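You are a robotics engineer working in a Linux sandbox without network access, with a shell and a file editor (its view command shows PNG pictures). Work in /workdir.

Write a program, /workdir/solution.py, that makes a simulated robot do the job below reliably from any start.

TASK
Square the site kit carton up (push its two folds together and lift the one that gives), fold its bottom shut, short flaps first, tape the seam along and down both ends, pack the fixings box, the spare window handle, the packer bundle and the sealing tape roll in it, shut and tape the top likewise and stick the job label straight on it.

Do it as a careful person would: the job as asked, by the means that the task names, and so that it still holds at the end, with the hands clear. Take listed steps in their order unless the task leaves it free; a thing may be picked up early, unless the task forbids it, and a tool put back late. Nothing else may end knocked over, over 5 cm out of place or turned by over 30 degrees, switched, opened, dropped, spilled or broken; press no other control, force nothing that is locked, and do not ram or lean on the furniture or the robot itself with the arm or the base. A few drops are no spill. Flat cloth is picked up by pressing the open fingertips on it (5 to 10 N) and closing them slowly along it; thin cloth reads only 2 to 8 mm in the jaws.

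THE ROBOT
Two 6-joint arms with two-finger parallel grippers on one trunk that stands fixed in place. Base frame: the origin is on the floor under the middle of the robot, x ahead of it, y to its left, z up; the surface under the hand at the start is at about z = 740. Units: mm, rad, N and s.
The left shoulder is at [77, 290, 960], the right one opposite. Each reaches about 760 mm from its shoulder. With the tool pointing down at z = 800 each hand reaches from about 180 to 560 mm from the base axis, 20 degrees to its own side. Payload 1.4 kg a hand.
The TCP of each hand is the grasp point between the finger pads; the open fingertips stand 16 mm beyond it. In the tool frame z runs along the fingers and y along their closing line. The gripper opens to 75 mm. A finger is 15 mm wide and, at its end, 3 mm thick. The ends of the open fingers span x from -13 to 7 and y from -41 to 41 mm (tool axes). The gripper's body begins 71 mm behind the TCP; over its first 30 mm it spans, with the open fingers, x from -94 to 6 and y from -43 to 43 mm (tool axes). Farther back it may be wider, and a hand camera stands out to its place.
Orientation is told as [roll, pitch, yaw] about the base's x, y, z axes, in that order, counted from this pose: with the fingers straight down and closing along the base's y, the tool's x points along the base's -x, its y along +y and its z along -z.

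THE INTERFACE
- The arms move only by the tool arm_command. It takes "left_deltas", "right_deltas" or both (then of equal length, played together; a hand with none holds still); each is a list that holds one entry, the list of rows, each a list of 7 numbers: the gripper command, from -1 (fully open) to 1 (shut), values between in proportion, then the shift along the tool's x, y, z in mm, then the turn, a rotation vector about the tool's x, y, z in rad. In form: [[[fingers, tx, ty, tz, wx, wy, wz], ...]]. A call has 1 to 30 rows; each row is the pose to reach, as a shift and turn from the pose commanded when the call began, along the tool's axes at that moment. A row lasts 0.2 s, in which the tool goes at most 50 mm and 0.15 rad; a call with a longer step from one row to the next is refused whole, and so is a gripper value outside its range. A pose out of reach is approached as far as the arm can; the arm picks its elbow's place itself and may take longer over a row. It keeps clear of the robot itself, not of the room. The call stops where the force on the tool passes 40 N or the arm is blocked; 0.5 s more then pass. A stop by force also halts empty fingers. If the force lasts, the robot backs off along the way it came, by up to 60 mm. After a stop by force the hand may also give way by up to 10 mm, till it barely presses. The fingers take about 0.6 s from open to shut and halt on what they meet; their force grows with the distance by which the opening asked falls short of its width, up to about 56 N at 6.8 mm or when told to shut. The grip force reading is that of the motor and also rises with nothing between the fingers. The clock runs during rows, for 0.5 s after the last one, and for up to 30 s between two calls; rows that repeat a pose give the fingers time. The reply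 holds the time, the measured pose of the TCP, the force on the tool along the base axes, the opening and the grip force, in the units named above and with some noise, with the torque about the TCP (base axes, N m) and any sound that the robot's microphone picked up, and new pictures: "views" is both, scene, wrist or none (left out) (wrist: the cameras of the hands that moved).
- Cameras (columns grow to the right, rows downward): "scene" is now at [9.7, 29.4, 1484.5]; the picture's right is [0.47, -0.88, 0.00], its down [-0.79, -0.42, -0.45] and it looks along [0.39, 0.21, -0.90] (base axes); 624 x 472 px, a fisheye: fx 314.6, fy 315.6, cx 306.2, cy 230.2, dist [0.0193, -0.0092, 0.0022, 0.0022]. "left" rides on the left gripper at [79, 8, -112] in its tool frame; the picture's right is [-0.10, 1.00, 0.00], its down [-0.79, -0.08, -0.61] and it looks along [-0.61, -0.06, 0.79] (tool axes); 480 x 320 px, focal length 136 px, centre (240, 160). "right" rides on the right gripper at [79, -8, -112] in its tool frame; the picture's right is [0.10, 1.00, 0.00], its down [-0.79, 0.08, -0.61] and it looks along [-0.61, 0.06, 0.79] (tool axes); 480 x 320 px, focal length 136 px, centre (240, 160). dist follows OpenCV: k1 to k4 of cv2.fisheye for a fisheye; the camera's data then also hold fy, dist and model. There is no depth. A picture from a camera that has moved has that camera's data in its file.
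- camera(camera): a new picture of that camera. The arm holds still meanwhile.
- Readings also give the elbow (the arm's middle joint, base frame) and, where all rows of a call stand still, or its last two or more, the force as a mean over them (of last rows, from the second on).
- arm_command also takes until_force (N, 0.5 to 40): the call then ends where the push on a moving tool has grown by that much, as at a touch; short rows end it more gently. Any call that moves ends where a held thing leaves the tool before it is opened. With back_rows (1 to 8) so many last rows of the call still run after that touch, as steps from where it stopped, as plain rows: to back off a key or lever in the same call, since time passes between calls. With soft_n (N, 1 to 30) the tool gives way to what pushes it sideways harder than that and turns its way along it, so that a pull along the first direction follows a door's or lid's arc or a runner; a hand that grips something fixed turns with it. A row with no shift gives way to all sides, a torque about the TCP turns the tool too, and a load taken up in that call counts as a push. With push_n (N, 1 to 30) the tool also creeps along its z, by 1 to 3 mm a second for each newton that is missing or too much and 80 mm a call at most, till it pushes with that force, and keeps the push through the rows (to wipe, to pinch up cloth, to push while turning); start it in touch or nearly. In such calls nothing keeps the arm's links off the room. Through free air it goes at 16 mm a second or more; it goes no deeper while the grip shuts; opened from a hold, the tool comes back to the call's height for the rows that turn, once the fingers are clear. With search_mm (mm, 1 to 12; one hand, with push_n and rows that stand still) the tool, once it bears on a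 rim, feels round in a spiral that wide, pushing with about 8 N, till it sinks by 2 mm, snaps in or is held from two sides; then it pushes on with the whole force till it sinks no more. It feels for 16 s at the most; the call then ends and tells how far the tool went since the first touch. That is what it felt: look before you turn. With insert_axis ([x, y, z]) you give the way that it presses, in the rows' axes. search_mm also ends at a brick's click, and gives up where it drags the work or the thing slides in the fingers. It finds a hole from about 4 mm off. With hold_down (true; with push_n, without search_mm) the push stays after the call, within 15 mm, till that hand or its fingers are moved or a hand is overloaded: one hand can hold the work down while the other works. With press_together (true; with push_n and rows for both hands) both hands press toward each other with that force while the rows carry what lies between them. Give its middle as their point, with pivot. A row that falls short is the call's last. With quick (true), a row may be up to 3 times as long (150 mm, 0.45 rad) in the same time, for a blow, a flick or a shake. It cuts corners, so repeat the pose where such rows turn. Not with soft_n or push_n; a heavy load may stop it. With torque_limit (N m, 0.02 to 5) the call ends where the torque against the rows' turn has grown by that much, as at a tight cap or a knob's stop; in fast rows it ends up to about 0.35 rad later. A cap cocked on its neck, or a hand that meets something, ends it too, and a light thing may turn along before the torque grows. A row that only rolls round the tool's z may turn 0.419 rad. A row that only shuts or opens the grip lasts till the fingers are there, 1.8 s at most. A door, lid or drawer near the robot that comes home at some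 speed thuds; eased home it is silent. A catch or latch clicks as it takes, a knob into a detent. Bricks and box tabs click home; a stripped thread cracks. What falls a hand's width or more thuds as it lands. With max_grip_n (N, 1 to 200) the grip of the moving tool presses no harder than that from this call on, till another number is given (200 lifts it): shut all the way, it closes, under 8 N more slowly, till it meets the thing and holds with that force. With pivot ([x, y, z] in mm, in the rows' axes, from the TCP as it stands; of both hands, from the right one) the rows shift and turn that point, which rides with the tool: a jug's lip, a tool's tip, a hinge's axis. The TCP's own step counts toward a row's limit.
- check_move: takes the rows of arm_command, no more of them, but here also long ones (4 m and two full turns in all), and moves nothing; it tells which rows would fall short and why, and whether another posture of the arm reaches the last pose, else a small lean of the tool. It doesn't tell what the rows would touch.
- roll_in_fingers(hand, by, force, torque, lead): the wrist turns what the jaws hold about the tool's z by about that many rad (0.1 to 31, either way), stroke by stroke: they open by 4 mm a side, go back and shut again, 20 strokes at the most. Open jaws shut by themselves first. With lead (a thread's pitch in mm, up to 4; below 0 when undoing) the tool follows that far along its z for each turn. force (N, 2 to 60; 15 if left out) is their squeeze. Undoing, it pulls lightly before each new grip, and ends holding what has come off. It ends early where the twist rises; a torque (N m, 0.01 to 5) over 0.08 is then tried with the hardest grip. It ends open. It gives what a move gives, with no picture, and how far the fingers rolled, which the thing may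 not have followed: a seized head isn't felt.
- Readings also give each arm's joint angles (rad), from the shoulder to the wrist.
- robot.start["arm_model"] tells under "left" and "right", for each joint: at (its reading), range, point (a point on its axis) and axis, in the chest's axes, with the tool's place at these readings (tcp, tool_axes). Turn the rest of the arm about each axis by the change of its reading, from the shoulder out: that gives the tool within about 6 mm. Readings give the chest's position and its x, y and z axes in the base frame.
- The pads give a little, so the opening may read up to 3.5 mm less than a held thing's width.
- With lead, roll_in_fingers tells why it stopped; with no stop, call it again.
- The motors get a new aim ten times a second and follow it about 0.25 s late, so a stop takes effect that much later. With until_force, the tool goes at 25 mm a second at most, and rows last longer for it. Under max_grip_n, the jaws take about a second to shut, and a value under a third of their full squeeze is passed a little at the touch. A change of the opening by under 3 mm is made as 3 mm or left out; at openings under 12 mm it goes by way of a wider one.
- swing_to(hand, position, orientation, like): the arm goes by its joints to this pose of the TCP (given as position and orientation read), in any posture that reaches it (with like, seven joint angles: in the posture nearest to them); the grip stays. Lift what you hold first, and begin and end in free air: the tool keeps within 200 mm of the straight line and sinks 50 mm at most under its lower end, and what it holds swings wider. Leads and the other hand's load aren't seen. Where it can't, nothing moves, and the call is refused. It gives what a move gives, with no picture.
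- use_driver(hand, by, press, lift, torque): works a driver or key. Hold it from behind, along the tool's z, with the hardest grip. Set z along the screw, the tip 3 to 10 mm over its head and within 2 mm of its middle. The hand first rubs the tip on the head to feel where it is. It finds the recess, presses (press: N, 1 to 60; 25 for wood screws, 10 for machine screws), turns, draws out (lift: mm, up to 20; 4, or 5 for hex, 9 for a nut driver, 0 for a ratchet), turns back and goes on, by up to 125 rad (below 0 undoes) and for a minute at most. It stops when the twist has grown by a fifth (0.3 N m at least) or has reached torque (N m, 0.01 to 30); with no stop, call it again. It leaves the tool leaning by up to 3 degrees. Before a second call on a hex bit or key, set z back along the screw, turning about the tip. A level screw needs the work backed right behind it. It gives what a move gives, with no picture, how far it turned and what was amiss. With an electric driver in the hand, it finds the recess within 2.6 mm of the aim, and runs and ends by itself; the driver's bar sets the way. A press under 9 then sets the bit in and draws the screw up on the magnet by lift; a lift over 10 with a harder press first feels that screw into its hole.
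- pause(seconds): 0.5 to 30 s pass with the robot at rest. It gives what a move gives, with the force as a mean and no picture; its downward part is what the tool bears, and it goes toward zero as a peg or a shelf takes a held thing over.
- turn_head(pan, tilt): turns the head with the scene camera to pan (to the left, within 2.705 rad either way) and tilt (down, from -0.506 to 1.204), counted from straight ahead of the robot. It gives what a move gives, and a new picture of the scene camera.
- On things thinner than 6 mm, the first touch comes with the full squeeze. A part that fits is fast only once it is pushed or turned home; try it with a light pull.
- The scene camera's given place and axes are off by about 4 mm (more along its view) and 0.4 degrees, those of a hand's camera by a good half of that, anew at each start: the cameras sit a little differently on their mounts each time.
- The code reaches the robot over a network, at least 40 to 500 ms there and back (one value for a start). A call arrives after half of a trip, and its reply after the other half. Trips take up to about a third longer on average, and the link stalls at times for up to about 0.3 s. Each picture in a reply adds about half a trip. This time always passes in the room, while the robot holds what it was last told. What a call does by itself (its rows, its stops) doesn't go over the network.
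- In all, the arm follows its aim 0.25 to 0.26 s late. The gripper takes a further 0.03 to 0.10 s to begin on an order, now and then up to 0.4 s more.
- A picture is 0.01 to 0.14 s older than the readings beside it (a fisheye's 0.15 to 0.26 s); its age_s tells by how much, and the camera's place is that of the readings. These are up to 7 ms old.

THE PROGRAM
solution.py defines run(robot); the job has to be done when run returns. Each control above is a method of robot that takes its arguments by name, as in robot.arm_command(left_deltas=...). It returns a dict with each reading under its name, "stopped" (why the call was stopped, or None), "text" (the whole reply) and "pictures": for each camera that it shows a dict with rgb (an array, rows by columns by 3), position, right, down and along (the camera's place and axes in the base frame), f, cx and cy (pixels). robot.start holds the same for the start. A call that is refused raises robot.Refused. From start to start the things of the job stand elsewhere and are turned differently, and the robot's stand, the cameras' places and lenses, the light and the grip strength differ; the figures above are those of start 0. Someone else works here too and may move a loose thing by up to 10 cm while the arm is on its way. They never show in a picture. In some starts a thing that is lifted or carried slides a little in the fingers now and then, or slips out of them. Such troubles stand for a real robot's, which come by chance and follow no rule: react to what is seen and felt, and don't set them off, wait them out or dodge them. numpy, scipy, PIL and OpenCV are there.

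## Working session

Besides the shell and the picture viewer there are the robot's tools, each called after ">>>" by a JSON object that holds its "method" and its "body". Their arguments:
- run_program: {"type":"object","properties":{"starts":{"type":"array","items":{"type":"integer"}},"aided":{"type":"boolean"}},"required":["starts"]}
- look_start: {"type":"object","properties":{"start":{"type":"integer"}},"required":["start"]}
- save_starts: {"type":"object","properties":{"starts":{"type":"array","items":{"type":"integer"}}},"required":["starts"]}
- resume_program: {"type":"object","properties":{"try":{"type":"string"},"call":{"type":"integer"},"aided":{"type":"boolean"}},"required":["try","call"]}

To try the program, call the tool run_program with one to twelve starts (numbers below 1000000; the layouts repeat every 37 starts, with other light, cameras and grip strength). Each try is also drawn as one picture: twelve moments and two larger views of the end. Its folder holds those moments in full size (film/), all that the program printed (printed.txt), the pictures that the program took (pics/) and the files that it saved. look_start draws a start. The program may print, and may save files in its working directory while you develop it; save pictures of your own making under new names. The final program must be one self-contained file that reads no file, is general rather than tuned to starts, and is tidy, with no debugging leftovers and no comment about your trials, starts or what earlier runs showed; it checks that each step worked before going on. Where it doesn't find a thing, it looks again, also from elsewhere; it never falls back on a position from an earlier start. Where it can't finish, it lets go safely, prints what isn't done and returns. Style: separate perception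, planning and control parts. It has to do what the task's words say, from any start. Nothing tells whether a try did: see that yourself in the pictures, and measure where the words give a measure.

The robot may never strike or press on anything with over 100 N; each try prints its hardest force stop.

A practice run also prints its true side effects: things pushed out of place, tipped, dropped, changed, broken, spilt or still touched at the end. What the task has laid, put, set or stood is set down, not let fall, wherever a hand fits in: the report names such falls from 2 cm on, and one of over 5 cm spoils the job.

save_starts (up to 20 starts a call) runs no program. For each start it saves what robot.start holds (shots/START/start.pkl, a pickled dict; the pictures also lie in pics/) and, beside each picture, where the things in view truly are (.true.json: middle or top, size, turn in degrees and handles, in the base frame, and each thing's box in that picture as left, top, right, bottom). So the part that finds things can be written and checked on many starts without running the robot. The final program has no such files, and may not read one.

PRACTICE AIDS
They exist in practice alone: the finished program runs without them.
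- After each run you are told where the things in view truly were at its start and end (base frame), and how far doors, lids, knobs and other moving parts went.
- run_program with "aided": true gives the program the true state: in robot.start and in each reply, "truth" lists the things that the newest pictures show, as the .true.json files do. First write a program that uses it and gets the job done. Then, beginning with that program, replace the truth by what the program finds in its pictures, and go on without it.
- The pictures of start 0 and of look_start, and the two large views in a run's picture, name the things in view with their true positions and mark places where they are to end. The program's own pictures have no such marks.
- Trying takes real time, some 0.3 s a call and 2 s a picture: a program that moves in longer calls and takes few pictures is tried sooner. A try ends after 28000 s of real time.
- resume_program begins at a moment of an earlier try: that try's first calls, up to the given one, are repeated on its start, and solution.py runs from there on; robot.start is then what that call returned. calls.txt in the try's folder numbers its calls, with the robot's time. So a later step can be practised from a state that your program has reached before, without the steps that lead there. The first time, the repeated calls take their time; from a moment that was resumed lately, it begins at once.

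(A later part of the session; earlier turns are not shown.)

```bash
cd /workdir; ls; wc -l src/*.py *.py
```

```text
dry.py
exp.py
exp_gunpick.py
exp_sq.py
exp_tape1.py
exp_tape2.py
exp_turn.py
mk.sh
mont.py
pics
runs
sheet.py
shots
solution.py
src
start0
tmp
tools_mont.py
tools_tab.py
  102 src/base0.py
   21 src/body.py
   35 src/cam.py
    7 src/gun0.py
   55 src/kin.py
   22 dry.py
   10 exp.py
   22 exp_gunpick.py
   33 exp_sq.py
  118 exp_tape1.py
  122 exp_tape2.py
   55 exp_turn.py
   20 mont.py
   23 sheet.py
  285 solution.py
    8 tools_mont.py
   13 tools_tab.py
  951 total
```

```bash
cd /workdir; cat src/kin.py src/base0.py src/cam.py src/gun0.py mk.sh
```

```text
import numpy as np
LIM = np.array([[-2.583, 3.019], [-1.536, 2.059], [0.035, 3.054], [-1.536, 1.536], [0.035, 3.107], [-2.059, 2.059]])
def ik(hand, p, R):
    s = 1.0 if hand == 'left' else -1.0
    x, z = R[:, 0], R[:, 2]
    w = np.asarray(p, float) - 166.3 * z - 44.0 * x - [60.0, 300.0 * s, 960.0]
    az = np.arctan2(w[1], w[0])
    rad = np.array([np.cos(az), np.sin(az), 0.0]); lat = np.array([-np.sin(az), np.cos(az), 0.0])
    side = np.arcsin(np.clip(z @ lat, -1, 1))
    pitch = np.arctan2(-z[2], z @ rad)
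    if pitch < -2: pitch += 2*np.pi
    r = np.hypot(w[0], w[1]) - 20.0 - 74.0 * np.cos(pitch)
    h = w[2] + 74.0 * np.sin(pitch)
    d = np.hypot(r, h); a, b = 264.0, 252.24
    if d >= a + b or d<20: return None
    q2 = np.arctan2(r, h) - np.arccos((a * a + d * d - b * b) / (2 * a * d))
    q3 = np.pi - np.arccos((a * a + b * b - d * d) / (2 * a * b)) + np.arctan2(60, 245)
    q4 = pitch - (q2 + q3 - np.pi / 2)
    x0 = -np.sin(pitch) * rad - np.cos(pitch) * np.array([0, 0, 1.0])
    roll = np.arctan2(np.cross(x0, x) @ z, x0 @ x)
    return np.array([-s * az, q2, q3, q4, np.pi / 2 + s * side, -s * roll])
def margin(hand, p, R):
    q = ik(hand, p, R)
    if q is None: return -9.0
    m=np.minimum(q - LIM[:, 0], LIM[:, 1] - q)
    m[2]=min(m[2],q[2]-0.45)
    return float(m.min())
def fk(hand, q):
    s = 1.0 if hand == 'left' else -1.0
    az = -s * q[0]; up = np.array([0, 0, 1.0])
    rad = np.array([np.cos(az), np.sin(az), 0.0]); lat = np.array([-np.sin(az), np.cos(az), 0.0])
    way = lambda a: np.cos(a) * rad - np.sin(a) * up
    p1 = np.array([60.0, 300.0 * s, 960.0]); p2 = p1 + 20 * rad
    p3 = p2 + 264 * way(q[1] - np.pi / 2)
    fore = q[1] + q[2] - np.pi / 2
    p4 = p3 + 245 * way(fore) + 60 * way(fore - np.pi / 2)
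    pitch = fore + q[3]
    w = p4 + 74 * way(pitch)
    side = s * (q[4] - np.pi / 2)
    z = np.cos(side) * way(pitch) + np.sin(side) * lat
    x0 = way(pitch + np.pi / 2); roll = -s * q[5]
    x = np.cos(roll) * x0 + np.sin(roll) * np.cross(z, x0)
    p = w + 166.3 * z + 44 * x
    P = np.array([p1, p2, p3, p4, w, w]); A = np.array([-s * up, lat, lat, lat, -s * x0, -s * z])
    return p, np.array([x, np.cross(z, x), z]).T, P, A
def jac(hand, q, at=None):
    p, R, P, A = fk(hand, q)
    return np.vstack([np.cross(A, (p if at is None else at) - P).T / 1000, A.T])
KP = np.array([80.0, 80.0, 80.0, 10.0, 10.0, 10.0])
def load(hand, p, R, F, at=None, *more):
    q = ik(hand, p, R)
    if q is None: print('   !no ik',hand,p); return p,R
    a=(F,at)+more
    dq=sum(jac(hand, q, at)[:3].T @ np.asarray(F, float) / KP for F,at in zip(a[::2],a[1::2]))
    return fk(hand, q+dq)[:2]
import numpy as np, pickle
from scipy.spatial.transform import Rotation as Rot
np.set_printoptions(precision=2, suppress=True, linewidth=160)
DRY=False
R0 = np.diag([-1.0, 1.0, -1.0])
UP=np.array([0,0,1.0])
def unit(v):
    v=np.asarray(v,float); return v/np.linalg.norm(v)
def rpy(o): return Rot.from_euler('xyz', o).as_matrix() @ R0
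def to_rpy(R): return Rot.from_matrix(R @ R0.T).as_euler('xyz')
def rv(R): return Rot.from_matrix(R).as_rotvec()
def rot(v): return Rot.from_rotvec(v).as_matrix()
def frame(z, xh):
    z=unit(z); x=unit(np.array(xh,float)-np.dot(xh,z)*z); return np.array([x,np.cross(z,x),z]).T
def framey(z, yh):
    z=unit(z); y=unit(np.array(yh,float)-np.dot(yh,z)*z); return np.array([np.cross(y,z),y,z]).T
rad=np.radians
class Bot:
    def __init__(s, robot):
        s.r=robot; s.last=robot.start; s.log=[]; s.n=0; s.T={}
        s.cmd={h:(np.array(s.last[h+'_position'],float), rpy(s.last[h+'_orientation'])) for h in ('left','right')}
        s.g={h:1-s.last[h+'_opening']/37.5 for h in ('left','right')}
        s.note(s.last); s.v={}; s.at=None
        if RESUME:
            d=pickle.loads(RESUME); s.cmd,s.g,s.T,s.v,s.n,s.at,s.last=d['cmd'],d['g'],d['T'],d['v'],d['n'],d['at'],d['last']
    def ck(s,name):
        pickle.dump(dict(cmd=s.cmd,g=s.g,T=s.T,v=s.v,n=s.n,at=name,last={k:v for k,v in s.last.items() if k not in('pictures','truth','text')}),open('ck_%s.pkl'%name,'wb')); print('== ck',name,s.n)
    def do(s,name,f,*a,**k):
        if s.at:
            if s.at==name: s.at=None
            return
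        f(s,*a,**k); s.ck(name)
    def head(s,pan,tilt):
        s.last=s.r.turn_head(pan=pan,tilt=tilt); s.n+=1; s.note(s.last)
    def wait(s,t):
        s.last=s.r.pause(seconds=t); s.n+=1
    def guess(s,h):
        p,R=s.pose(h); q=ik(h,p,R); W=np.r_[s.last[h+'_force'],s.last[h+'_torque']]
        return fk(h,q-jac(h,q).T@W/KP)[:2]
    def note(s,r):
        for t in r.get('truth') or []: s.T[t['name'].replace('site kit carton ','')]=t
    def pose(s,h): return np.array(s.last[h+'_position'],float), rpy(s.last[h+'_orientation'])
    def go(s,step=30,astep=0.12,left=None,right=None,hold=0,**kw):
        ways={h:(w if isinstance(w,list) else [w]) for h,w in (('left',left),('right',right)) if w is not None}
        N=max(len(w) for w in ways.values()); cur=dict(s.cmd); seq=[]
        for k in range(N):
            tg={h:w[min(k,len(w)-1)] for h,w in ways.items()}
            n=1
            for h,(p,R) in tg.items():
                n=max(n,int(np.ceil(np.linalg.norm(p-cur[h][0])/step)),int(np.ceil(np.linalg.norm(rv(cur[h][1].T@R))/astep)))
            for i in range(1,n+1):
                seq.append({h:(cur[h][0]+(np.array(p,float)-cur[h][0])*i/n,cur[h][1]@rot(rv(cur[h][1].T@R)*i/n)) for h,(p,R) in tg.items()})
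            cur.update(seq[-1])
        seq+=[seq[-1]]*hold
        for h in ways:
            m=min(margin(h,*e[h]) for e in seq)
            if m<0.0: print('   !margin',h,round(m,2),seq[-1][h][0])
        while seq:
            part,seq=seq[:30],seq[30:]
            a={}
            for h in ways:
                pc,Rc=s.cmd[h]
                a[h+'_deltas']=[[[float(x) for x in (s.g[h],*(Rc.T@(e[h][0]-pc)),*rv(Rc.T@e[h][1]))] for e in part]]
            s.last=s.r.arm_command(**a,**kw); s.n+=1
            s.cmd.update(part[-1])
            for k in s.last:
                if 'out of reach' in k or ('hear' in k and 'rip' not in str(s.last[k])): print('   NOTE',k,s.last[k])
                if 'out of reach' in k: s.cmd[k.split()[0]]=s.guess(k.split()[0])
            if s.last['stopped']:
                print('STOP',s.last['stopped'])
                if 'measured one' in s.last['stopped']:
                    for h in s.cmd: s.cmd[h]=s.pose(h)
                break
        return s.last
    def grip(s,n=3,left=None,right=None,**kw):
        a={}
        for h,w in (('left',left),('right',right)):
            if w is not None:
                s.g[h]=float(np.clip(1-w/37.5,-1,1)); a[h+'_deltas']=[[[s.g[h],0,0,0,0,0,0]]*n]
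        s.last=s.r.arm_command(**a,**kw); s.n+=1; return s.last
    def snap(s,c='scene',tag=''):
        r=s.r.camera(camera=c); s.note(r); s.n+=1
        s.log.append(dict(tag=tag,cam=c,pic=r['pictures'][c],truth=r.get('truth'),last={k:v for k,v in s.last.items() if k!='pictures'},cmd=dict(s.cmd)))
        pickle.dump(s.log,open('log.pkl','wb'))
        o=''
        for t in r.get('truth') or []:
            n=t['name'].replace('site kit carton ','')
            if 'now' in t and (t['now']>0.9 or n=='left wall') and n not in ('back wall','right wall'): o+=' %s=%d'%(''.join(w[0] for w in n.split()),t['now'])
            if n=='inside': o+=' in%s/%d'%(np.array(t['top']),t['yaw'])
        print('#%d %s [%s]%s'%(s.n,tag,c,o))
        return r
    def st(s,tag=''):
        o='#%d %s'%(s.n,tag)
        for h in ('left','right'):
            p,R=s.pose(h); o+=' | %s p%s d%s F%s o%.0f'%(h[0],p.round(),(p-s.cmd[h][0]).round(),np.round(s.last[h+'_force'],0),s.last[h+'_opening'])
        print(o.replace('. ',' ').replace('.]',']').replace('  ',' '), s.last.get('sound',''))
    def feel(s,h,at,*known):
        "force that the tool puts on things at a point"
        qm=np.delete(s.last[h+'_joint angles'],2); dq=ik(h,*s.cmd[h])-ik(h,*s.pose(h))
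        for F,p in zip(known[::2],known[1::2]): dq=dq-jac(h,qm,p)[:3].T@F/KP
        w=1/np.array([10,22,20,18,14,10.]); A=jac(h,qm,at)[:3].T/KP[:,None]
        return np.linalg.lstsq(A*w[:,None],dq*w,rcond=None)[0]
import numpy as np, cv2
class Cam:
    def __init__(s,d):
        s.d=d; s.rgb=d.get('rgb'); s.p=np.array(d['position'],float)
        s.R=np.array([d['right'],d['down'],d['along']],float).T
        s.f=np.array([d['f'],d.get('fy',d['f'])]); s.c=np.array([d['cx'],d['cy']]); s.k=np.array(d['dist']) if d.get('model')=='fisheye' else None
    def proj(s,P):
        q=(np.asarray(P,float)-s.p)@s.R
        if s.k is None: return q[...,:2]/np.maximum(q[...,2:],1e-3)*s.f+s.c
        r=np.maximum(np.linalg.norm(q[...,:2],axis=-1),1e-9); t=np.arctan2(r,q[...,2]); t2=t*t
        td=t*(1+t2*(s.k[0]+t2*(s.k[1]+t2*(s.k[2]+t2*s.k[3]))))
        return q[...,:2]*(td/r)[...,None]*s.f+s.c
    def ray(s,uv):
        m=(np.asarray(uv,float)-s.c)/s.f
        if s.k is None: d=np.concatenate([m,np.ones(m.shape[:-1]+(1,))],-1)
        else:
            td=np.maximum(np.linalg.norm(m,axis=-1),1e-9); t=td.copy()
            for _ in range(6):
                t2=t*t; t=td/(1+t2*(s.k[0]+t2*(s.k[1]+t2*(s.k[2]+t2*s.k[3]))))
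            d=np.concatenate([m*(np.sin(t)/td)[...,None],np.cos(t)[...,None]],-1)
        d=d@s.R.T
        return d/np.linalg.norm(d,axis=-1,keepdims=True)
    def hit(s,uv,z):
        d=s.ray(uv); return s.p+d*((z-s.p[2])/d[...,2:])
    def plane(s,o,ex,ey,xr,yr,res):
        X,Y=np.meshgrid(np.arange(*xr,res),np.arange(*yr,res))
        uv=s.proj(np.array(o)+X[...,None]*np.array(ex)+Y[...,None]*np.array(ey)).astype(np.float32)
        return cv2.remap(s.rgb,uv[...,0],uv[...,1],cv2.INTER_CUBIC)
def grid(im,xr,yr,res,step=20):
    im=im.copy()
    for x in range(int(np.ceil(xr[0]/step))*step,int(xr[1]),step):
        u=int((x-xr[0])/res); o=im.copy(); cv2.line(o,(u,0),(u,im.shape[0]),(255,255,0) if x else (255,0,0),1); im=cv2.addWeighted(o,.35,im,.65,0); cv2.putText(im,str(x),(u+1,10),0,.33,(255,0,255),1)
    for y in range(int(np.ceil(yr[0]/step))*step,int(yr[1]),step):
        u=int((y-yr[0])/res); o=im.copy(); cv2.line(o,(0,u),(im.shape[1],u),(255,255,0) if y else (255,0,0),1); im=cv2.addWeighted(o,.35,im,.65,0); cv2.putText(im,str(y),(1,u-1),0,.33,(255,0,255),1)
    return im
ROLLER=np.array([141.5,-50.5,0])
def gun_grip(g,ug=-60,rev=False):
    z=np.array([np.sin(g),0,-np.cos(g)]); y=np.array([0,-1.0 if rev else 1.0,0])
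    return np.array([ug,-16.5,0]), np.array([np.cross(y,z),y,z]).T
def gun_axes(t,beta):
    u=-(np.cos(beta)*t+np.sin(beta)*UP); w=np.cross(UP,t); return np.array([u,np.cross(w,u),w]).T
def gun_tool(roller,G,grip): return roller+G@(grip[0]-ROLLER), G@grip[1]
#!/bin/sh
# mk.sh [RUN NAME]
python3 - "$@" <<'P' > tmp/res.py
import sys,glob,pickle
if len(sys.argv)>2:
    r=sorted(glob.glob('runs/%s*'%sys.argv[1]))[-1]; b=open(r+'/ck_%s.pkl'%sys.argv[2],'rb').read()
    print('RESUME=%r'%b); print(r,'call',pickle.loads(b)['n'],file=sys.stderr)
else: print('RESUME=None')
P
cat tmp/res.py src/kin.py src/base0.py src/gun0.py exp_sq.py exp_turn.py exp_gunpick.py exp.py > solution.py
```

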